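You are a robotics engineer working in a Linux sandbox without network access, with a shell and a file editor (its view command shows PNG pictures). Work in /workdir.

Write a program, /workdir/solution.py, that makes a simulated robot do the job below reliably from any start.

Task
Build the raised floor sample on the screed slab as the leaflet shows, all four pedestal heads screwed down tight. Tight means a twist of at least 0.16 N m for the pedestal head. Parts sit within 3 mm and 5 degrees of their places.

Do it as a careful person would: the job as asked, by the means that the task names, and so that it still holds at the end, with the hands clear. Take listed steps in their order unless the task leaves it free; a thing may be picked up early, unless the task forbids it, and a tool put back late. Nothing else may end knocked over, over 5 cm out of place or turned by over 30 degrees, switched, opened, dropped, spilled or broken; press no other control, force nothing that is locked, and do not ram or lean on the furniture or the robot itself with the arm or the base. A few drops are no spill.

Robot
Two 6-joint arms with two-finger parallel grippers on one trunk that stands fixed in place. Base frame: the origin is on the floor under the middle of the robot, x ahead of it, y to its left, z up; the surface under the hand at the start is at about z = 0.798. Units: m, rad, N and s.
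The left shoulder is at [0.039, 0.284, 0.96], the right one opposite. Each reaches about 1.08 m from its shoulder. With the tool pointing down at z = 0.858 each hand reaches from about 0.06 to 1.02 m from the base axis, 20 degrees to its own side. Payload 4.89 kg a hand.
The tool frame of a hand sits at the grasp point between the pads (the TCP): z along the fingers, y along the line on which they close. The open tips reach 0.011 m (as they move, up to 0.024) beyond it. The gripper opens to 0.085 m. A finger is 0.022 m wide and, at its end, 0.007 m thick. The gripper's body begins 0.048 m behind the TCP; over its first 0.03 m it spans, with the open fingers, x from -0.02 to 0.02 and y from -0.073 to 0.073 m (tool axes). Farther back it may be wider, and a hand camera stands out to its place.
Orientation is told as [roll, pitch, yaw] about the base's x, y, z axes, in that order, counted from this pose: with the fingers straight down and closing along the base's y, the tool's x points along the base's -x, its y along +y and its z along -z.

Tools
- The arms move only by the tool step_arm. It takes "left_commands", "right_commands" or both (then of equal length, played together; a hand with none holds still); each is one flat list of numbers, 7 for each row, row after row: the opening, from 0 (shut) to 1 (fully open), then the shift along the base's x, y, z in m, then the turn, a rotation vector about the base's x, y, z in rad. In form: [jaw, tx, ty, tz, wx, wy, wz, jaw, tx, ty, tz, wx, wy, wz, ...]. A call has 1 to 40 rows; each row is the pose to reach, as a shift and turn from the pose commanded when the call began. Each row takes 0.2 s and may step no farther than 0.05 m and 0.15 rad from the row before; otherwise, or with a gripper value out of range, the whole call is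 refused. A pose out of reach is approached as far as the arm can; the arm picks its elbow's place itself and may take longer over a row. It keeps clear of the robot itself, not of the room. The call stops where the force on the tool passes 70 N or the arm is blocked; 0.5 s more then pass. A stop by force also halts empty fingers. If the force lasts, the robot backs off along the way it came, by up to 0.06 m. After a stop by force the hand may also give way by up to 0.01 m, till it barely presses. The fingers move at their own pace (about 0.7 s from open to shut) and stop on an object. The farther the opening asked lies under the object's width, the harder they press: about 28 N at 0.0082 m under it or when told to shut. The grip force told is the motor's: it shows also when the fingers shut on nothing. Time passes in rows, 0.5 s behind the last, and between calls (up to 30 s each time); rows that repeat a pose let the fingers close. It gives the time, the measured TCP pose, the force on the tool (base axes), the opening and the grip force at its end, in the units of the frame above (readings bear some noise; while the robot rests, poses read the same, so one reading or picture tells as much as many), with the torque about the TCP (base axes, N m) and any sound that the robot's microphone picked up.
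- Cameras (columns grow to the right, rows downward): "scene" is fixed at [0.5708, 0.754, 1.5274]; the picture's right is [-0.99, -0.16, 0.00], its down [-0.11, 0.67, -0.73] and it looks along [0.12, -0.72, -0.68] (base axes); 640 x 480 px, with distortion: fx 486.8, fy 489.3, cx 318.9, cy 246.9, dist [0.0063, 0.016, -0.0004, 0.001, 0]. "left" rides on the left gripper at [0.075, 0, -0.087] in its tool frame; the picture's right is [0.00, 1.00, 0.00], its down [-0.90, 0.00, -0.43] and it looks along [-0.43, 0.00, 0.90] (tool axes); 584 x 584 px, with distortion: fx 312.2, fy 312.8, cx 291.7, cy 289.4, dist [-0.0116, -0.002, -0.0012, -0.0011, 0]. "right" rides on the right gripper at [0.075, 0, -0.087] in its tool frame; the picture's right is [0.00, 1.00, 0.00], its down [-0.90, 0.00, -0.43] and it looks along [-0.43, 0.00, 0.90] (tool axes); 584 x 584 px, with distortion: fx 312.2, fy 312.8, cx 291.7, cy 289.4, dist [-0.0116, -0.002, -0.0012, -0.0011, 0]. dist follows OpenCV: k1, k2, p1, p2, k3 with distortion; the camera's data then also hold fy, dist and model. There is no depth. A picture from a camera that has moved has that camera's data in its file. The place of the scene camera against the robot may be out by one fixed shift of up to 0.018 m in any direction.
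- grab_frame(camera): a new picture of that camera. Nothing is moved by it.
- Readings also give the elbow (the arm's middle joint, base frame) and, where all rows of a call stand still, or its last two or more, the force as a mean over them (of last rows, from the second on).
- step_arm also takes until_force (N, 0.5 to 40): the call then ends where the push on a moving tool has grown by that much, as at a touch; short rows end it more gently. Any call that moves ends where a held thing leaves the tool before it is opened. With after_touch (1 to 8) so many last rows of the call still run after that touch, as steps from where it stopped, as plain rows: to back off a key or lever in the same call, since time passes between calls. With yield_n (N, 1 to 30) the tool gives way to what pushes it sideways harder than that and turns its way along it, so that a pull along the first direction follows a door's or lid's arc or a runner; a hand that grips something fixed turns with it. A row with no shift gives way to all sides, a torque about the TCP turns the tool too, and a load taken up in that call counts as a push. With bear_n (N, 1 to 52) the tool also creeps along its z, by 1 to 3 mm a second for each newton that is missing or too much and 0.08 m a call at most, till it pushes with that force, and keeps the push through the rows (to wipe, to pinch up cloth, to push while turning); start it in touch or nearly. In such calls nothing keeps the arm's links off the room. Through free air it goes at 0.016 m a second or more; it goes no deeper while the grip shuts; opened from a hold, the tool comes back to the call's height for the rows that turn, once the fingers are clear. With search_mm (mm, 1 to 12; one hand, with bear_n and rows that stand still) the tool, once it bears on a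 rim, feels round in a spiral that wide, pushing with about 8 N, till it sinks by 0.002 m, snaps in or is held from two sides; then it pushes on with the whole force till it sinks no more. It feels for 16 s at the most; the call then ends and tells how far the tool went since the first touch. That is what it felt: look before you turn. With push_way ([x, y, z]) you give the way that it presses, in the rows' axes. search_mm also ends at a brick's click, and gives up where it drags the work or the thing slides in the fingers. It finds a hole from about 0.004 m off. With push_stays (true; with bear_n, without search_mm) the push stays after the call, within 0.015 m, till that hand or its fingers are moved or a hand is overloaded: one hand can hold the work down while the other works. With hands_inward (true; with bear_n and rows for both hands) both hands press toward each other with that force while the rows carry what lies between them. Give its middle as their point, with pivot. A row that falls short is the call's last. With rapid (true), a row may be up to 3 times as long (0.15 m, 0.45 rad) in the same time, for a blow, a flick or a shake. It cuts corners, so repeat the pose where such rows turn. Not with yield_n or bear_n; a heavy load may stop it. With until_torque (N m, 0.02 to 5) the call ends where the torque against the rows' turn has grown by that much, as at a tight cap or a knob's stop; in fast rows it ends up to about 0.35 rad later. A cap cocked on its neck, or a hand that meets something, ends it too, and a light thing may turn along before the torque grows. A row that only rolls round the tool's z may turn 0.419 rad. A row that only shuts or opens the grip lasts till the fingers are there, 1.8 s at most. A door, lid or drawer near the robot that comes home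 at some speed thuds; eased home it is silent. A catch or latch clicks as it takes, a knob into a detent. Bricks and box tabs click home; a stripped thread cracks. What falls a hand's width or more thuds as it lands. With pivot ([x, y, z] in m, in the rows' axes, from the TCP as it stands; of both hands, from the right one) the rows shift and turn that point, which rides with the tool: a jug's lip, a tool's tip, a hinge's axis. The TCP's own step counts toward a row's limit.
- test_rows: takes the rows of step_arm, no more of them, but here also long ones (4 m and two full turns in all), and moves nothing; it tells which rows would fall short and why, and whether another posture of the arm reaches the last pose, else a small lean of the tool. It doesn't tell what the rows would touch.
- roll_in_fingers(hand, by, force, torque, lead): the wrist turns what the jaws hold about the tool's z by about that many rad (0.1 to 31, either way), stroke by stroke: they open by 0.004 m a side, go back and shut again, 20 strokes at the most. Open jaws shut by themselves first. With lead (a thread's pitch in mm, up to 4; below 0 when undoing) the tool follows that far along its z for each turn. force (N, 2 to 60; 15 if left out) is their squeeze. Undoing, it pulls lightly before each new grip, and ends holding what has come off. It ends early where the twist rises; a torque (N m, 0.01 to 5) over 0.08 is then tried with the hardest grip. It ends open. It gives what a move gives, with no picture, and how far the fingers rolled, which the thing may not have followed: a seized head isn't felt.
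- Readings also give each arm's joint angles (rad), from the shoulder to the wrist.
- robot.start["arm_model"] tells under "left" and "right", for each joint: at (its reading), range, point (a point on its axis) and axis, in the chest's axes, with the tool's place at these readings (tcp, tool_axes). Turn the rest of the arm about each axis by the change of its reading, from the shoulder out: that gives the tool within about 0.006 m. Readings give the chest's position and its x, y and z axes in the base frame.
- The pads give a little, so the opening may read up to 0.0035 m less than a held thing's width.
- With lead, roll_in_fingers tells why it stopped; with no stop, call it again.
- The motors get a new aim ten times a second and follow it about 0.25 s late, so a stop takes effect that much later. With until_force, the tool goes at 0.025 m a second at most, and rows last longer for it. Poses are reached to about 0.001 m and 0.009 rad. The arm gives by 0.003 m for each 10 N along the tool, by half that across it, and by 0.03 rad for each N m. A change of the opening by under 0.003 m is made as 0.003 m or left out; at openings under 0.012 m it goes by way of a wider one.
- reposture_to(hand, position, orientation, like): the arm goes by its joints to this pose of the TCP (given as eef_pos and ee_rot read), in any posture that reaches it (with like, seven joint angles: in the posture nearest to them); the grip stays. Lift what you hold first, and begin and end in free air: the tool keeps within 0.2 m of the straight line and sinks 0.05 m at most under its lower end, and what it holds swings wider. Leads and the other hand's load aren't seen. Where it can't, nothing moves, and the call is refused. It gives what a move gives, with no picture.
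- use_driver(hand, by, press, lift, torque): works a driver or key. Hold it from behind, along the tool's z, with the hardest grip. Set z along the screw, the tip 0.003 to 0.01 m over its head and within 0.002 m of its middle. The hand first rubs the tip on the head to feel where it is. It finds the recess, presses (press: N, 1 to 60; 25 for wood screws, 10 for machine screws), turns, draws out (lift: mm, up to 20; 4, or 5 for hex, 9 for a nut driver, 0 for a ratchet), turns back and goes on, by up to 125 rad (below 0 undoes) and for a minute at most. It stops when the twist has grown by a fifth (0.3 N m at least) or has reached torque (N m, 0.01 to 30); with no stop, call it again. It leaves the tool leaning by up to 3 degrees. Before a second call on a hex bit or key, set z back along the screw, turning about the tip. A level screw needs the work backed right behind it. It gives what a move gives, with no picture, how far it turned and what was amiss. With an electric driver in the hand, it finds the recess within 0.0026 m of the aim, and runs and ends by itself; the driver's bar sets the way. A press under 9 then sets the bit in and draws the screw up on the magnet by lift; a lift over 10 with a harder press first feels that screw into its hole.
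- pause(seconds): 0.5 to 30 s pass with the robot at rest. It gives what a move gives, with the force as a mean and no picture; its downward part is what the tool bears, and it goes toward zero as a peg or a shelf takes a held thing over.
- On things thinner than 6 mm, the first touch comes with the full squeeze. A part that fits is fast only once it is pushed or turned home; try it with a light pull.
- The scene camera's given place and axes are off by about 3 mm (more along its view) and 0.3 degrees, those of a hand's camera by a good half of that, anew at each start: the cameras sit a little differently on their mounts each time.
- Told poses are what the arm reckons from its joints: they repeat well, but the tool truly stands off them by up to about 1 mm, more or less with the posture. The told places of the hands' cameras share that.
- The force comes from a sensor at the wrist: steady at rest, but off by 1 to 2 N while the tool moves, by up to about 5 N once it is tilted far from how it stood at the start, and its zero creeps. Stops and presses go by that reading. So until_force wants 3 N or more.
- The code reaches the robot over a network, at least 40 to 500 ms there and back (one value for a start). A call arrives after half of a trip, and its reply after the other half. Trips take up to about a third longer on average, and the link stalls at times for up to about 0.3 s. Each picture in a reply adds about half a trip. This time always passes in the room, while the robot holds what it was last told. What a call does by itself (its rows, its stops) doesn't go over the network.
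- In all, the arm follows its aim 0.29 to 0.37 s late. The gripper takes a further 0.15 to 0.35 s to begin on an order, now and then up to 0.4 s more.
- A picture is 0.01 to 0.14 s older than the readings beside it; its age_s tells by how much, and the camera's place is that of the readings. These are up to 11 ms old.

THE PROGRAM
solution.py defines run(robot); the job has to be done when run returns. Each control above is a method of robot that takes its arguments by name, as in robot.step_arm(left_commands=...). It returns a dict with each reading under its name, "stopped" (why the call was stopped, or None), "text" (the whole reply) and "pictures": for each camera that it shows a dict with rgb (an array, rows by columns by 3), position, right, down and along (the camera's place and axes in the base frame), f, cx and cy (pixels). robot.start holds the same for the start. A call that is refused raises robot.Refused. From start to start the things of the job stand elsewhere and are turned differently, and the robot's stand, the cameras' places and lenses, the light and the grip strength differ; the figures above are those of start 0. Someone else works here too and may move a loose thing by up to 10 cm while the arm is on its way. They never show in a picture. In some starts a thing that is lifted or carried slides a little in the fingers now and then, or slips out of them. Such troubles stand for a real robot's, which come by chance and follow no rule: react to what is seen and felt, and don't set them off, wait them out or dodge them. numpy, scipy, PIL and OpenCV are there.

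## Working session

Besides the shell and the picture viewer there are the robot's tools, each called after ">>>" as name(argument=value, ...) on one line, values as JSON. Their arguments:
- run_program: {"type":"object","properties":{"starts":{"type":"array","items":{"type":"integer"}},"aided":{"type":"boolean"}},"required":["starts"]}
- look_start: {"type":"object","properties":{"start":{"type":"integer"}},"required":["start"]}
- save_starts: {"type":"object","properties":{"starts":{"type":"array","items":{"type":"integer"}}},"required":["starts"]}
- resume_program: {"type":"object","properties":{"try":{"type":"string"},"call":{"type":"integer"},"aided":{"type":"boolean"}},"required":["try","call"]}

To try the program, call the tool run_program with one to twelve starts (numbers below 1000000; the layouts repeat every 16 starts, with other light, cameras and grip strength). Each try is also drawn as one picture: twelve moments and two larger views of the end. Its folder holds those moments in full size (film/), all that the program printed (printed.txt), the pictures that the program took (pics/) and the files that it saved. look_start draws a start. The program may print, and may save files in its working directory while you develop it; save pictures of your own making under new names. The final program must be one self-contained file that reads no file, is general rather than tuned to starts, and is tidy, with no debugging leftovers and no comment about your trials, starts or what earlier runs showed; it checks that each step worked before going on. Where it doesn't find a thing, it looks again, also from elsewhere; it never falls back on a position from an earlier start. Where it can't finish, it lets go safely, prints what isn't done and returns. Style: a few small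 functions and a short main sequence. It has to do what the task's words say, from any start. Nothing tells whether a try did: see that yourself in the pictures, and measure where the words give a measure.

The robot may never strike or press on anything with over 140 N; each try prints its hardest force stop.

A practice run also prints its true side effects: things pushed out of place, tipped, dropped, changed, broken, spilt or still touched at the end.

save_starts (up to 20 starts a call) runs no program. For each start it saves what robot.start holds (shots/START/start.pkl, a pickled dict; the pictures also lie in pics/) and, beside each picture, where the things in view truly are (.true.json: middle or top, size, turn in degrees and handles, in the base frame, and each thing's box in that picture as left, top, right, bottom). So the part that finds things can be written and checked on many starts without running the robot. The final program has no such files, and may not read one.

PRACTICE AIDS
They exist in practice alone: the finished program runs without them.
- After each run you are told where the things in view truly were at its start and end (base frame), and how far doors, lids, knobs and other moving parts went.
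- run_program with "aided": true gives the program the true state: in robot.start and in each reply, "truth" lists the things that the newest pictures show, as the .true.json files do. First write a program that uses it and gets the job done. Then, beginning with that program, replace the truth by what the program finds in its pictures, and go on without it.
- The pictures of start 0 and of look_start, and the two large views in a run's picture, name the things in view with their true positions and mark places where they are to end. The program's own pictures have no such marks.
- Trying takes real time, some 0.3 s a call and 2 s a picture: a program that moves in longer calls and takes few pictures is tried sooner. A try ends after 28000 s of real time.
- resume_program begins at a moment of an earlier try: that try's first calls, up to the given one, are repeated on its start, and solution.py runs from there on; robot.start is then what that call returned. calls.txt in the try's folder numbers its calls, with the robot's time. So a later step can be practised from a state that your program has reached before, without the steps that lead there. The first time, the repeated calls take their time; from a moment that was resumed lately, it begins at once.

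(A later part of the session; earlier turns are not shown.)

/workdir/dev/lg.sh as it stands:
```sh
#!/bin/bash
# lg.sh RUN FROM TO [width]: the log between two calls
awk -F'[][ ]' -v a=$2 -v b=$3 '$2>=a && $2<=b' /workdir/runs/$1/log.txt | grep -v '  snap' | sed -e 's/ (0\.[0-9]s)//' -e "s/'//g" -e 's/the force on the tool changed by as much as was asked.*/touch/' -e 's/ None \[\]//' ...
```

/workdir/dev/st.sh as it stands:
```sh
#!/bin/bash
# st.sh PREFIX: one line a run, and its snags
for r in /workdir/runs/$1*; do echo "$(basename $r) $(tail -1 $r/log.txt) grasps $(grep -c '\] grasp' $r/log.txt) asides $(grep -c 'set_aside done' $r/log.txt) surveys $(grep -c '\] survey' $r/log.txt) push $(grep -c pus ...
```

>>> run_program(starts=[101,102,103,104,105,106])

```text
start 101: the program ran to its end; ended at 1122 s after 368 calls; force stops 0; side effects: none; picture: runs/026_start101/film.png
truly, at the start (base frame, m): rubber pad middle [0.502, -0.349, 0.804], turned 176.0 degrees; rubber pad middle [0.719, -0.244, 0.813], turned 78.0 degrees; rubber pad middle [0.66, -0.323, 0.813], turned 6.0 degrees; rubber pad middle [0.774, 0.0, 0.813], turned -76.0 degrees; pegged batten middle [0.602, -0.106, 0.826], turned -90.0 degrees; pegged batten middle [0.602, -0.162, 0.826], turned -90.0 degrees; drilled floorboard middle [0.487, 0.302, 0.814], turned -90.0 degrees; drilled floorboard middle [0.557, 0.385, 0.814], turned -91.0 degrees; drilled floorboard middle [0.629, 0.353, 0.814], turned 83.0 degrees; drilled floorboard middle [0.694, 0.302, 0.814], turned -90.0 degrees; drilled floorboard middle [0.796, 0.364, 0.814], turned -100.0 degrees; pedestal head middle [0.452, 0.02, 0.829], turned -13.0 degrees; pedestal head middle [0.826, -0.238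, 0.829], turned 68.0 degrees; pedestal head middle [0.764, -0.125, 0.829], turned -79.0 degrees; pedestal head middle [0.747, -0.343, 0.82], turned -70.0 degrees; screed slab middle [0.602, 0.05, 0.832], turned -90.0 degrees
truly, at the end (base frame, m): rubber pad middle [0.541, -0.025, 0.877], turned 169.0 degrees; rubber pad middle [0.538, 0.125, 0.877], turned 82.0 degrees; rubber pad middle [0.665, -0.024, 0.877], turned 7.0 degrees; rubber pad middle [0.665, 0.126, 0.877], turned -66.0 degrees; pegged batten middle [0.602, 0.125, 0.903], turned -89.0 degrees; pegged batten middle [0.604, -0.024, 0.903], turned -89.0 degrees; drilled floorboard middle [0.603, 0.051, 0.915], turned -89.0 degrees; drilled floorboard middle [0.645, 0.051, 0.915], turned -89.0 degrees; drilled floorboard middle [0.519, 0.049, 0.915], turned 91.0 degrees; drilled floorboard middle [0.561, 0.05, 0.915], turned -89.0 degrees; drilled floorboard middle [0.687, 0.052, 0.915], turned -89.0 degrees; pedestal head middle [0.665, 0.126, 0.872], turned -34.0 degrees; pedestal head middle [0.666, -0.024, 0.872], turned 106.0 degrees; pedestal head middle [0.54, -0.025, 0.872], turned -68.0 degrees; pedestal head middle [0.539, 0.125, 0.872], turned -48.0 degrees; screed slab middle [0.602, 0.05, 0.832], turned -90.0 degrees
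The floor sample is built.

start 102: the program ran to its end; ended at 1162 s after 386 calls; force stops 0; side effects: none; picture: runs/026_start102/film.png
truly, at the start (base frame, m): rubber pad middle [0.9, -0.386, 0.811], turned 178.0 degrees; rubber pad middle [0.872, -0.33, 0.813], turned 95.0 degrees; rubber pad middle [0.95, -0.128, 0.813], turned 61.0 degrees; rubber pad middle [0.926, -0.043, 0.813], turned -107.0 degrees; pegged batten middle [0.628, -0.336, 0.826], turned 92.0 degrees; pegged batten middle [0.752, -0.212, 0.826], turned -90.0 degrees; drilled floorboard middle [0.617, 0.281, 0.814], turned 72.0 degrees; drilled floorboard middle [0.706, 0.252, 0.814], turned -90.0 degrees; drilled floorboard middle [0.775, 0.252, 0.814], turned -90.0 degrees; drilled floorboard middle [0.844, 0.252, 0.814], turned -90.0 degrees; drilled floorboard middle [0.917, 0.119, 0.814], turned 85.0 degrees; pedestal head middle [0.973, -0.368, 0.829], turned -153.0 degrees; pedestal head middle [0.525, -0.14, 0.816], turned 96.0 degrees; pedestal head middle [0.49, -0.177, 0.82], turned -35.0 degrees; pedestal head middle [0.917, -0.271, 0.829], turned 47.0 degrees; screed slab middle [0.752, 0.0, 0.832], turned -90.0 degrees
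truly, at the end (base frame, m): rubber pad middle [0.813, -0.075, 0.877], turned -168.0 degrees; rubber pad middle [0.814, 0.074, 0.877], turned 96.0 degrees; rubber pad middle [0.688, 0.075, 0.877], turned 63.0 degrees; rubber pad middle [0.687, -0.074, 0.877], turned -103.0 degrees; pegged batten middle [0.751, -0.075, 0.903], turned 90.0 degrees; pegged batten middle [0.752, 0.075, 0.903], turned -91.0 degrees; drilled floorboard middle [0.836, 0.0, 0.915], turned 90.0 degrees; drilled floorboard middle [0.794, 0.0, 0.915], turned -90.0 degrees; drilled floorboard middle [0.71, 0.001, 0.915], turned -90.0 degrees; drilled floorboard middle [0.752, 0.001, 0.915], turned -90.0 degrees; drilled floorboard middle [0.668, 0.002, 0.915], turned 90.0 degrees; pedestal head middle [0.814, -0.076, 0.872], turned -154.0 degrees; pedestal head middle [0.688, -0.075, 0.872], turned -151.0 degrees; pedestal head middle [0.689, 0.075, 0.872], turned -41.0 degrees; pedestal head middle [0.815, 0.074, 0.872], turned 43.0 degrees; screed slab middle [0.751, 0.0, 0.832], turned -90.0 degrees
The floor sample is built.

start 103: the program ran to its end; ended at 1109 s after 375 calls; force stops 0; side effects: none; picture: runs/026_start103/film.png
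truly, at the start (base frame, m): rubber pad middle [0.787, -0.207, 0.813], turned 112.0 degrees; rubber pad middle [0.685, -0.449, 0.804], turned 84.0 degrees; rubber pad middle [0.876, -0.201, 0.813], turned 83.0 degrees; rubber pad middle [1.022, -0.33, 0.813], turned -39.0 degrees; pegged batten middle [0.806, -0.322, 0.826], turned -78.0 degrees; pegged batten middle [0.802, -0.262, 0.826], turned -90.0 degrees; drilled floorboard middle [0.649, 0.238, 0.814], turned 105.0 degrees; drilled floorboard middle [0.756, 0.202, 0.814], turned -90.0 degrees; drilled floorboard middle [0.825, 0.202, 0.814], turned -90.0 degrees; drilled floorboard middle [0.894, 0.202, 0.814], turned -90.0 degrees; drilled floorboard middle [0.996, 0.122, 0.814], turned 90.0 degrees; pedestal head middle [0.653, -0.327, 0.829], turned -38.0 degrees; pedestal head middle [0.795, -0.415, 0.829], turned -107.0 degrees; pedestal head middle [0.938, -0.528, 0.824], turned 134.0 degrees; pedestal head middle [0.957, -0.292, 0.829], turned -174.0 degrees; screed slab middle [0.802, -0.05, 0.832], turned -90.0 degrees
truly, at the end (base frame, m): rubber pad middle [0.864, 0.024, 0.877], turned 73.0 degrees; rubber pad middle [0.739, 0.025, 0.877], turned 88.0 degrees; rubber pad middle [0.864, -0.127, 0.877], turned 86.0 degrees; rubber pad middle [0.737, -0.125, 0.877], turned -42.0 degrees; pegged batten middle [0.801, -0.125, 0.903], turned -90.0 degrees; pegged batten middle [0.802, 0.024, 0.903], turned -90.0 degrees; drilled floorboard middle [0.844, -0.051, 0.915], turned 90.0 degrees; drilled floorboard middle [0.886, -0.051, 0.915], turned -90.0 degrees; drilled floorboard middle [0.76, -0.051, 0.915], turned -90.0 degrees; drilled floorboard middle [0.802, -0.051, 0.915], turned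 -90.0 degrees; drilled floorboard middle [0.718, -0.05, 0.915], turned 90.0 degrees; pedestal head middle [0.864, 0.024, 0.872], turned -18.0 degrees; pedestal head middle [0.738, 0.025, 0.872], turned 156.0 degrees; pedestal head middle [0.864, -0.126, 0.872], turned -160.0 degrees; pedestal head middle [0.738, -0.125, 0.872], turned -143.0 degrees; screed slab middle [0.801, -0.051, 0.832], turned -90.0 degrees
The floor sample is built.

start 104: the program ran to its end; ended at 1170 s after 375 calls; force stops 0; side effects: none; picture: runs/026_start104/film.png
truly, at the start (base frame, m): rubber pad middle [0.497, -0.227, 0.813], turned 106.0 degrees; rubber pad middle [0.735, -0.194, 0.813], turned -10.0 degrees; rubber pad middle [0.818, -0.158, 0.813], turned -123.0 degrees; rubber pad middle [0.805, -0.036, 0.813], turned -5.0 degrees; pegged batten middle [0.602, -0.006, 0.826], turned -90.0 degrees; pegged batten middle [0.624, -0.061, 0.826], turned 89.0 degrees; drilled floorboard middle [0.469, 0.464, 0.814], turned 102.0 degrees; drilled floorboard middle [0.556, 0.402, 0.814], turned -90.0 degrees; drilled floorboard middle [0.614, 0.444, 0.814], turned 93.0 degrees; drilled floorboard middle [0.697, 0.454, 0.814], turned 95.0 degrees; drilled floorboard middle [0.782, 0.488, 0.814], turned 83.0 degrees; pedestal head middle [0.759, 0.059, 0.829], turned -124.0 degrees; pedestal head middle [0.577, -0.126, 0.834], turned -90.0 degrees; pedestal head middle [0.803, -0.327, 0.82], turned 86.0 degrees; pedestal head middle [0.75, 0.151, 0.829], turned -4.0 degrees; screed slab middle [0.602, 0.15, 0.832], turned -90.0 degrees
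truly, at the end (base frame, m): rubber pad middle [0.539, 0.075, 0.877], turned -117.0 degrees; rubber pad middle [0.664, 0.075, 0.877], turned -4.0 degrees; pegged batten middle [0.602, 0.224, 0.903], turned -90.0 degrees; pegged batten middle [0.601, 0.075, 0.903], turned 90.0 degrees; drilled floorboard middle [0.602, 0.15, 0.915], turned 90.0 degrees; drilled floorboard middle [0.56, 0.15, 0.915], turned -90.0 degrees; drilled floorboard middle [0.518, 0.15, 0.915], turned 90.0 degrees; drilled floorboard middle [0.644, 0.15, 0.915], turned 90.0 degrees; drilled floorboard middle [0.686, 0.149, 0.915], turned 90.0 degrees; pedestal head middle [0.539, 0.075, 0.872], turned 104.0 degrees; pedestal head middle [0.665, 0.075, 0.872], turned -56.0 degrees; screed slab middle [0.602, 0.15, 0.832], turned -90.0 degrees; cream work board middle [0.642, 0.15, 0.802], turned -90.0 degrees; raised floor leaflet middle [0.976, 0.2, 0.931], turned -86.0 degrees
The floor sample is built.

start 105: the program ran to its end; ended at 1233 s after 391 calls; force stops 0; side effects: none; picture: runs/026_start105/film.png
truly, at the start (base frame, m): rubber pad middle [0.603, -0.279, 0.813], turned 108.0 degrees; rubber pad middle [0.679, -0.299, 0.804], turned 46.0 degrees; rubber pad middle [0.636, -0.206, 0.813], turned -138.0 degrees; rubber pad middle [0.921, -0.218, 0.813], turned -130.0 degrees; pegged batten middle [0.702, -0.056, 0.826], turned -90.0 degrees; pegged batten middle [0.702, -0.112, 0.826], turned -90.0 degrees; drilled floorboard middle [0.539, 0.172, 0.812], turned 83.0 degrees; drilled floorboard middle [0.656, 0.352, 0.814], turned -90.0 degrees; drilled floorboard middle [0.725, 0.352, 0.814], turned -90.0 degrees; drilled floorboard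 middle [0.794, 0.352, 0.814], turned -90.0 degrees; drilled floorboard middle [0.863, 0.352, 0.814], turned -91.0 degrees; pedestal head middle [0.739, -0.183, 0.829], turned -110.0 degrees; pedestal head middle [0.837, -0.175, 0.829], turned 43.0 degrees; pedestal head middle [0.901, -0.097, 0.829], turned 21.0 degrees; pedestal head middle [0.872, 0.052, 0.829], turned -51.0 degrees; screed slab middle [0.702, 0.1, 0.832], turned -90.0 degrees
truly, at the end (base frame, m): rubber pad middle [0.765, 0.175, 0.877], turned 105.0 degrees; rubber pad middle [0.64, 0.025, 0.877], turned 46.0 degrees; rubber pad middle [0.766, 0.025, 0.877], turned -144.0 degrees; rubber pad middle [0.639, 0.174, 0.877], turned -123.0 degrees; pegged batten middle [0.703, 0.025, 0.903], turned -90.0 degrees; pegged batten middle [0.701, 0.175, 0.903], turned -90.0 degrees; drilled floorboard middle [0.619, 0.099, 0.915], turned 91.0 degrees; drilled floorboard middle [0.744, 0.101, 0.915], turned -89.0 degrees; drilled floorboard middle [0.66, 0.1, 0.915], turned -90.0 degrees; drilled floorboard middle [0.702, 0.1, 0.915], turned -90.0 degrees; drilled floorboard middle [0.786, 0.101, 0.915], turned -89.0 degrees; pedestal head middle [0.765, 0.175, 0.872], turned -101.0 degrees; pedestal head middle [0.639, 0.025, 0.872], turned 125.0 degrees; pedestal head middle [0.765, 0.025, 0.872], turned -28.0 degrees; pedestal head middle [0.639, 0.175, 0.872], turned -85.0 degrees; screed slab middle [0.702, 0.1, 0.832], turned -90.0 degrees
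The floor sample is built.

start 106: the program ran to its end; ended at 1263 s after 437 calls; force stops 0; side effects: none; picture: runs/026_start106/film.png
truly, at the start (base frame, m): rubber pad middle [0.596, -0.36, 0.813], turned 178.0 degrees; rubber pad middle [0.847, -0.224, 0.813], turned 84.0 degrees; rubber pad middle [0.78, -0.291, 0.813], turned -2.0 degrees; rubber pad middle [0.883, -0.388, 0.811], turned 157.0 degrees; pegged batten middle [0.695, -0.193, 0.826], turned -119.0 degrees; pegged batten middle [0.907, 0.0, 0.826], turned 179.0 degrees; drilled floorboard middle [0.542, 0.244, 0.811], turned 89.0 degrees; drilled floorboard middle [0.616, 0.261, 0.814], turned -98.0 degrees; drilled floorboard middle [0.736, 0.236, 0.814], turned 90.0 degrees; drilled floorboard middle [0.794, 0.252, 0.814], turned -90.0 degrees; drilled floorboard middle [0.863, 0.252, 0.814], turned -91.0 degrees; pedestal head middle [0.552, -0.121, 0.829], turned 73.0 degrees; pedestal head middle [0.423, -0.211, 0.816], turned -15.0 degrees; pedestal head middle [0.915, -0.274, 0.829], turned 108.0 degrees; pedestal head middle [0.861, -0.156, 0.829], turned -78.0 degrees; screed slab middle [0.702, 0.0, 0.832], turned -90.0 degrees
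truly, at the end (base frame, m): rubber pad middle [0.638, 0.075, 0.877], turned 90.0 degrees; rubber pad middle [0.765, -0.075, 0.877], turned -3.0 degrees; rubber pad middle [0.639, -0.074, 0.877], turned 173.0 degrees; pegged batten middle [0.702, 0.075, 0.903], turned -90.0 degrees; pegged batten middle [0.702, -0.075, 0.903], turned -90.0 degrees; drilled floorboard middle [0.702, 0.0, 0.915], turned 90.0 degrees; drilled floorboard middle [0.744, 0.0, 0.915], turned -90.0 degrees; drilled floorboard middle [0.619, 0.0, 0.915], turned 90.0 degrees; drilled floorboard middle [0.661, 0.0, 0.915], turned -90.0 degrees; drilled floorboard middle [0.786, -0.001, 0.915], turned -90.0 degrees; pedestal head middle [0.639, -0.075, 0.872], turned 74.0 degrees; pedestal head middle [0.765, -0.075, 0.872], turned 75.0 degrees; pedestal head middle [0.639, 0.075, 0.872], turned -58.0 degrees; screed slab middle [0.702, 0.0, 0.832], turned -90.0 degrees; cream work board middle [0.742, 0.0, 0.802], turned -90.0 degrees
Snag: the fingers missed the pad
Snag: the board has slipped out
Snag: the board has slipped out
Snag: the board has slipped out
The floor sample is built.
```

```bash
cd /workdir; bash dev/st.sh 026
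```

```text
026_start101 [368 t1121] END cpu 85 grasps 23 asides 4 surveys 1 push 0 pin 1 notheld 4 
026_start102 [386 t1162] END cpu 95 grasps 25 asides 6 surveys 1 push 0 pin 0 notheld 6 
026_start103 [375 t1109] END cpu 95 grasps 24 asides 5 surveys 1 push 0 pin 0 notheld 5 
026_start104 [375 t1170] END cpu 104 grasps 23 asides 4 surveys 1 push 0 pin 1 notheld 4 
026_start105 [391 t1233] END cpu 152 grasps 23 asides 4 surveys 1 push 0 pin 1 notheld 4 
026_start106 [437 t1263] END cpu 108 grasps 26 asides 4 surveys 1 push 0 pin 0 notheld 4 
     [206 t803] SNAG in grasp the fingers missed the pad
     [381 t1154] SNAG in go the board has slipped out
```

```bash
cd /workdir; ls; ls src dev runs | head -120; wc -l src/*.py; bash dev/lg.sh 026_start106 198 208
```

```text
__pycache__
dev
my
pics
runs
shots
solution.py
src
start0
dev:
arrange.py
build.sh
dims.py
e1.py
ed.py
fit0.py
lg.sh
lib0.py
load.py
mont.py
moves.py
plot_layouts.py
r5.sh
resume.py
rs.sh
sh.py
slides.py
st.sh
t1.py
t10.py
t11.py
t12.py
t13.py
t14.py
t15.py
t16.py
t2.py
t3.py
t4.py
t5.py
t6.py
t7.py
t8.py
t9.py
tr.py
trace.py

runs:
002_start0
003_start15
004_start15
005_start15
006_start11
006_start16
006_start4
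006_start7
007_start17
007_start18
007_start19
007_start21
007_start22
007_start24
007_start25
007_start26
007_start28
007_start29
007_start30
007_start31
008_start32
008_start36
008_start47
009_start32
009_start33
009_start34
009_start36
009_start39
009_start47
010_start35
010_start37
010_start38
010_start40
010_start41
010_start42
010_start43
010_start44
010_start45
010_start46
010_start49
010_start63
011_start12
011_start15
012_start12
012_start15
013_start53
013_start56
013_start57
013_start58
013_start60
013_start65
014_start64
014_start66
014_start67
014_start68
014_start69
014_start70
015_start71
015_start72
015_start73
015_start74
015_start75
015_start76
016_start77
016_start78
016_start79
016_start80
016_start81
016_start82
017_start83
017_start84
017_start85
017_start86
017_start87
017_start88
018_start89
018_start90
018_start91
018_start92
018_start93
018_start94
   43 src/00_head.py
   50 src/10_geometry.py
  218 src/15_shapes.py
  246 src/20_vision.py
  220 src/25_find.py
  162 src/30_arm.py
  184 src/35_plan.py
  402 src/40_site.py
 1525 total
[198 t780] measure_work True 0.71 [702.0, 1.6, 806.9] yaw -0.15
[198 t780] find_seated 0.51
[198 t780] inspect height 0.7
[198 t780] install ======== head {head: 0, pad: 4, batten: 2, board: 5} empty next seat pad 0.00 (6.1s)
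[198 t780] choose pad right cost 0.9 at [846.6, -222.1, 812.8] tilt 0 lean 0 slant 0.00 open 0.054 hold [0.0, 0.0, 24.4] 
[201 t791] look {pad: 4, batten: 2, board: 5} lost 0 sharp [pad 0.91, pad 0.89]
[201 t791] choose pad right cost 0.0 at [847.5, -222.6, 812.8] tilt 0 lean 0 slant -0.00 open 0.054 hold [0.0, 0.0, 24.4] 
[203 t798] right {until_force: 5} [847.2, -222.9, 831.9] F [0.0, 0.1, 0.5] w 0.0549
[206 t803] SNAG in grasp the fingers missed the pad
[207 t803] measure_work True 0.59 [702.1, 2.4, 807.0] yaw -0.21
[207 t803] find_seated NOTHING
```

```bash
cd /workdir; cat src/00_head.py src/10_geometry.py src/15_shapes.py
```

```text
"""Builds the raised floor sample: heads, pads, battens, then floorboards.

Every part is known by its shape. The hand cameras find the parts and measure them by fitting
those shapes to the edges in their pictures, also while a part is held. A part that can't go
to its place as it lies is first put down again on free table, in a better pose.
"""
from collections import Counter, namedtuple
from contextlib import contextmanager
from functools import cached_property, lru_cache
from itertools import combinations, product

import cv2
import numpy as np
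from scipy.spatial.transform import Rotation

TABLE_Z = 0.798
MAT_THICKNESS = 0.009
SLAB_THICKNESS = 0.0205
OPEN, EMPTY = 0.085, 0.003                  # the widest opening; under the other, nothing is held
CAMERA = np.array([0.075, 0.0, -0.087])     # in the tool frame
CLOSE = 0.25                                # how near the camera must be to measure a part well
TIGHT = 0.25                                # N m, with a margin over the 0.16 asked for
THREAD_PITCH = 3.0                          # mm
THREAD_LENGTH = 0.009
DETOUR = 4.0                                # the cost of putting a part down on the way


class Snag(Exception):
    """A step didn't go as planned."""


class Stuck(Exception):
    """The job can't be finished."""


@contextmanager
def tolerating_snags():
    try:
        yield
    except Snag as snag:
        print("Snag:", snag)


# ---------------------------------------------------------------- geometry

X, Y, Z = np.eye(3)
DOWN = np.diag([-1.0, 1.0, -1.0, 1.0])      # the tool with its fingers straight down
inv, norm = np.linalg.inv, np.linalg.norm


def both(*values):
    return sorted({sign * v for v in values for sign in (1, -1)})


def shift(*v):
    T = np.eye(4)
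    T[:3, 3] = np.ravel(v)
    return T


def turn(vector):
    T = np.eye(4)
    T[:3, :3] = cv2.Rodrigues(np.asarray(vector, float))[0]
    return T


def place(T, points):
    return np.asarray(points) @ T[:3, :3].T + T[:3, 3]


def rotvec(T):
    return Rotation.from_matrix(T[:3, :3]).as_rotvec()


def swing(a, b):
    """The least turn that takes the unit vector a to b."""
    axis = np.cross(a, b)
    return turn(axis / max(norm(axis), 1e-12) * np.arctan2(norm(axis), a @ b))


def heading(v):
    return np.arctan2(v[1], v[0])


def angle(a, b):
    return np.arccos(np.clip(a @ b, -1, 1))


def apart(A, B):
    """How far two poses differ; a turn counts as the way of a point 0.1 m off its axis."""
    return norm(A[:3, 3] - B[:3, 3]) + 0.1 * norm(rotvec(A @ inv(B)))


# ---------------------------------------------------------------- shapes

def box(x, y, z):
    """A block between these limits (mm); a single number stands for minus to plus."""
    lo, hi = np.array([(-v, v) if np.isscalar(v) else sorted(v) for v in (x, y, z)]).T / 1000
    return "box", (lo + hi) / 2, (hi - lo) / 2


def rod(radius, z0, z1, x=0, y=0, form="rod"):
    """An upright cylinder (mm)."""
    return form, np.array([x, y, (z0 + z1) / 2]) / 1000, np.array([radius, radius, (z1 - z0) / 2]) / 1000


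def hole(radius, z0, z1, x=0):
    return rod(radius, z0, z1, x, form="hole")


def edges(solid, spacing):
    """Points along the edges of a block or cylinder, and the edges' directions."""
    form, centre, half = solid
    if form == "box":
        for axis, a, b in product(range(3), (-1, 1), (-1, 1)):
            n = int(2 * half[axis] / spacing) + 1
            corner = np.c_[(np.arange(n) + 0.5) / n * 2 - 1, np.full(n, a), np.full(n, b)]
            yield centre + np.roll(corner, axis, 1) * half, np.tile(np.eye(3)[axis], (n, 1))
    else:
        a = np.linspace(0, 2 * np.pi, int(10 + 6 * half[0] / spacing), endpoint=False)
        for end in (-1, 1):
            yield centre + np.c_[np.cos(a), np.sin(a), 0 * a + end] * half, np.c_[-np.sin(a), np.cos(a), 0 * a]


def surface(solid, spacing):
    """Points all over a block or cylinder."""
    form, centre, half = solid
    grid = np.stack(np.meshgrid(*(np.linspace(-1, 1, int(2 * h / spacing) + 2) for h in half)), -1).reshape(-1, 3)
    grid = grid[np.abs(grid).max(1) == 1]
    if form == "rod":
        grid[:, :2] *= (np.abs(grid[:, :2]).max(1) / (norm(grid[:, :2], axis=1) + 1e-9))[:, None]
    return centre + grid * half


class Shape:
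    """A body of blocks and cylinders."""

    def __init__(self, solids, spacing):
        self.solids, self.spacing = solids, spacing
        full = [s for s in solids if s[0] != "hole"]
        self.round = np.array([s[0] == "rod" for s in full])
        self.centres, self.halves = (np.array([s[k] for s in full]) for k in (1, 2))
        lo, hi = (self.centres - self.halves).min(0), (self.centres + self.halves).max(0)
        self.middle, self.radius, self.height = (lo + hi) / 2, norm(hi - lo) / 2, hi[2]
        self.points, self.tangents = (np.vstack(v) for v in zip(*(e for s in solids for e in edges(s, spacing))))
        self.core = self.middle + (self.points - self.middle) * 0.6
        self.patches = [surface(s, spacing) for s in full]
        self.skin = np.vstack(self.patches)
        for _, centre, half in (s for s in solids if s[0] == "hole"):
            self.skin = self.skin[norm((self.skin - centre)[:, :2], axis=1) > half[0] + 0.002]

    def joined(self, other, T):
        """This shape with another one set square on it."""
        added = [(form, place(T, centre), np.abs(T[:3, :3]) @ half) for form, centre, half in other.solids]
        return Shape(self.solids + added, self.spacing)

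    def outline(self, eye):
        """Points and directions of the edges that show from there."""
        points, tangents = [self.points], [self.tangents]
        for centre, half in zip(self.centres[self.round], self.halves[self.round]):
            sight = eye - centre
            n = int(half[2] / 0.0015) + 1
            along = ((np.arange(n) + 0.5) / n * 2 - 1)[:, None] * Z
            for side in (-1, 1):
                a = heading(sight) + side * np.arccos(min(1, half[0] / (norm(sight[:2]) + 1e-9)))
                points.append(centre + (along + [np.cos(a), np.sin(a), 0]) * half)
                tangents.append(np.tile(Z, (n, 1)))
        points, tangents = np.vstack(points), np.vstack(tangents)
        shows = ~self.hides(points, eye, -0.0001)
        return points[shows], tangents[shows]

    def hides(self, points, eye, margin):
        """Which points lie behind the body, grown by a margin."""
        start, half = points[:, None] - self.centres, self.halves + margin
        way = (eye - points)[:, None] + 1e-9
        a, b = (-half - start) / way, (half - start) / way
        enter, leave = np.minimum(a, b).max(2), np.maximum(a, b).min(2)
        s, w = start[..., :2], way[..., :2]
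        ww, sw = (w * w).sum(2), (s * w).sum(2)
        root = np.sqrt(np.maximum(sw * sw - ww * ((s * s).sum(2) - half[:, 0] ** 2), 0))
        enter = np.where(self.round, np.maximum(enter, (-sw - root) / ww), enter)
        leave = np.where(self.round, np.minimum(leave, (-sw + root) / ww), leave)
        return (np.minimum(leave, 1) > np.maximum(enter, 0)).any(1)

    def distance(self, points):
        d = np.abs(points[:, None] - self.centres)
        d[:, self.round, 0], d[:, self.round, 1] = norm(d[:, self.round, :2], axis=2), 0
        d -= self.halves
        return (norm(np.maximum(d, 0), axis=2) + np.minimum(d.max(2), 0)).min(1)


STUDS = [(x, y) for x in (63, -63) for y in (75, -75)]      # mm from the slab's middle
PEGS = [84, 42, 0, -42, -84]                                # mm along a batten
SHAPES = {
    "slab": Shape([box(106, 112, (0, 20.5))]
                  + [rod(r, z0, z1, x, y) for x, y in STUDS
                     for r, z0, z1 in ((30, 20.5, 25), (15, 25, 37.5), (8.8, 37.5, 49.5))], 0.006),
    "head": Shape([rod(15.3, 0, 13), rod(21.4, 13, 25.7), rod(3.9, 25.7, 53), hole(10, 0, 13)], 0.003),
    "pad": Shape([rod(19, 0, 12), hole(4.6, 0, 12)], 0.003),
    "batten": Shape([box(103, 13, (0, 24))] + [rod(3.9, 24, 38, x) for x in PEGS]
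                    + [hole(4.6, 0, 24, x) for x in (-63, 63)], 0.005),
    "board": Shape([box(105, 19.5, (0, 15))] + [hole(4.6, 0, 15, x) for x in (-75, 75)], 0.005),
    "mat": Shape([box(190, 380, (-1000 * MAT_THICKNESS, 0))], 0.02),
    "ground": Shape([box(190, 380, (-100, 0)), box(900, 900, (-100, -1000 * MAT_THICKNESS))], 0.3),
    # what the hands keep off, from the mat's middle: the leaflet's easel, the tools and the table's ends
    "surrounds": Shape([box((220 + 20 * k, 700), 290, (-9, 25 + 40 * k)) for k in range(7)]
                       + [box((340, 700), 900, (-9, 100)), box((-700, -410), 900, (-9, 20)),
                          box(700, (-540, -900), (-9, 65)), box(700, (620, 900), (-9, 20))], 0.1),
}
UNSEEN = ("ground", "surrounds")                            # shapes that stand for no edges in pictures

Spec = namedtuple("Spec", [
    "width",        # across the fingers
    "hub",          # the height at which it is held
    "bite",         # how far the finger tips pass the hub
    "pin",          # how far it slides on
    "slack",        # how far over its seat it may be let go
    "holes",        # their places along its x axis
    "least",        # the support in pictures that shows it is there
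    "fair",         # the support that shows how it lies
])
PARTS = {
    "batten": Spec(0.026, 0.016, 0.012, 0.016, 0.008, (-0.063, 0.063), 0.35, 0.5),
    "board": Spec(0.039, 0.012, 0.0105, 0.015, 0.012, (-0.075, 0.075), 0.42, 0.6),
    "pad": Spec(0.038, 0.006, 0.0045, 0.028, 0.015, (0,), 0.38, 0.5),
    "head": Spec(0.044, 0.0195, 0.010, 0.003, 0.002, (0,), 0.32, 0.35),
}
CLEAR = 1.7                                 # so many times the least support leaves no doubt
ROUND = ("head", "pad")

# thin places to hold by: for a head in a tight spot, and for a batten that lies on its side
HEAD_PIN = PARTS["head"]._replace(width=0.008, hub=0.042, bite=0.007)
BATTEN_PEG = PARTS["batten"]._replace(width=0.008, hub=0.038, bite=0.005)

# the range of red over blue, and the least brightness
TINTS = {"head": (0, 1.4, 0.33), "pad": (1.9, np.inf, 0)}

# the leaflet: each part and its seat on the slab, in order
STEPS = ([("head", shift(x / 1000, y / 1000, 0.038)) for x, y in STUDS]
         + [("pad", shift(x / 1000, y / 1000, 0.064)) for x, y in STUDS]
         + [("batten", shift(0, y, 0.076)) for y in (0.075, -0.075)]
         + [("board", shift(x / 1000, 0, 0.1) @ turn(np.pi / 2 * Z)) for x in PEGS])


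def tip_reach(opening):
    """How far the finger tips stand beyond the TCP."""
    return np.sqrt(0.0575 ** 2 - (opening / 2 - 0.0055) ** 2) - 0.033


@lru_cache(None)
def gripper(opening_mm):
    """The gripper in its tool frame."""
    y, tip = opening_mm / 2, 1000 * tip_reach(opening_mm / 1000)
    finger = [(11, (y, y + 7.5), (tip - 14, tip)),
              (11, (y, y + 14), (tip - 38, tip - 14)),
              (14, (y + 2, y + 22), (tip - 50, tip - 32)),
              (20, (y - 3, y + 31), (tip - 62, tip - 44)),
              (20, (min(y - 3, 14), max(y + 31, 68)), (-105, tip - 62))]
    return Shape([box(x, (s * y0, s * y1), z) for x, (y0, y1), z in finger for s in (-1, 1)]
                 + [box(20, 30, (-105, -48)), rod(42, -190, -72)], 0.007)


# the camera on its strut and the block across from it, with some room to spare
FITTINGS = Shape([box((35, 103), 20, (-128, -76)), box((-63, -35), 22, (-124, -70))], 0.007)


class Thing:
    """A shape at a pose in the base frame."""

    def __init__(self, kind, pose, shape=None):
        self.kind, self.pose, self.shape = kind, pose, shape or SHAPES[kind]
        self.merit = 0.0        # how well the pictures bore it out
        self.sharp = None       # the arm that has just measured it from close by

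    @property
    def middle(self):
        return place(self.pose, self.shape.middle)

    @property
    def axis(self):
        return self.pose[:3, 2]

    @property
    def skin(self):
        return place(self.pose, self.shape.skin)

    def moved(self, T):
        return Thing(self.kind, T @ self.pose, self.shape)

    def distance(self, points):
        return self.shape.distance(place(inv(self.pose), np.atleast_2d(points)))

    def hides(self, points, eye, margin=0.0015):
        T = inv(self.pose)
        return self.shape.hides(place(T, points), place(T, eye), margin)

    def nears(self, other):
        return other is not self and other.distance(self.middle)[0] < self.shape.radius + 0.005

    def overlaps(self, other):
        return self.nears(other) and (other.distance(place(self.pose, self.shape.core)) < -0.002).mean() > 0.08

    def lies_on(self, other):
        return other is not self and other.hides(self.skin, self.middle - 10 * Z, -0.003).any()


def gap(points, things):
    """How near these points come to any of the things."""
    return min((thing.distance(points).min() for thing in things), default=np.inf)
```

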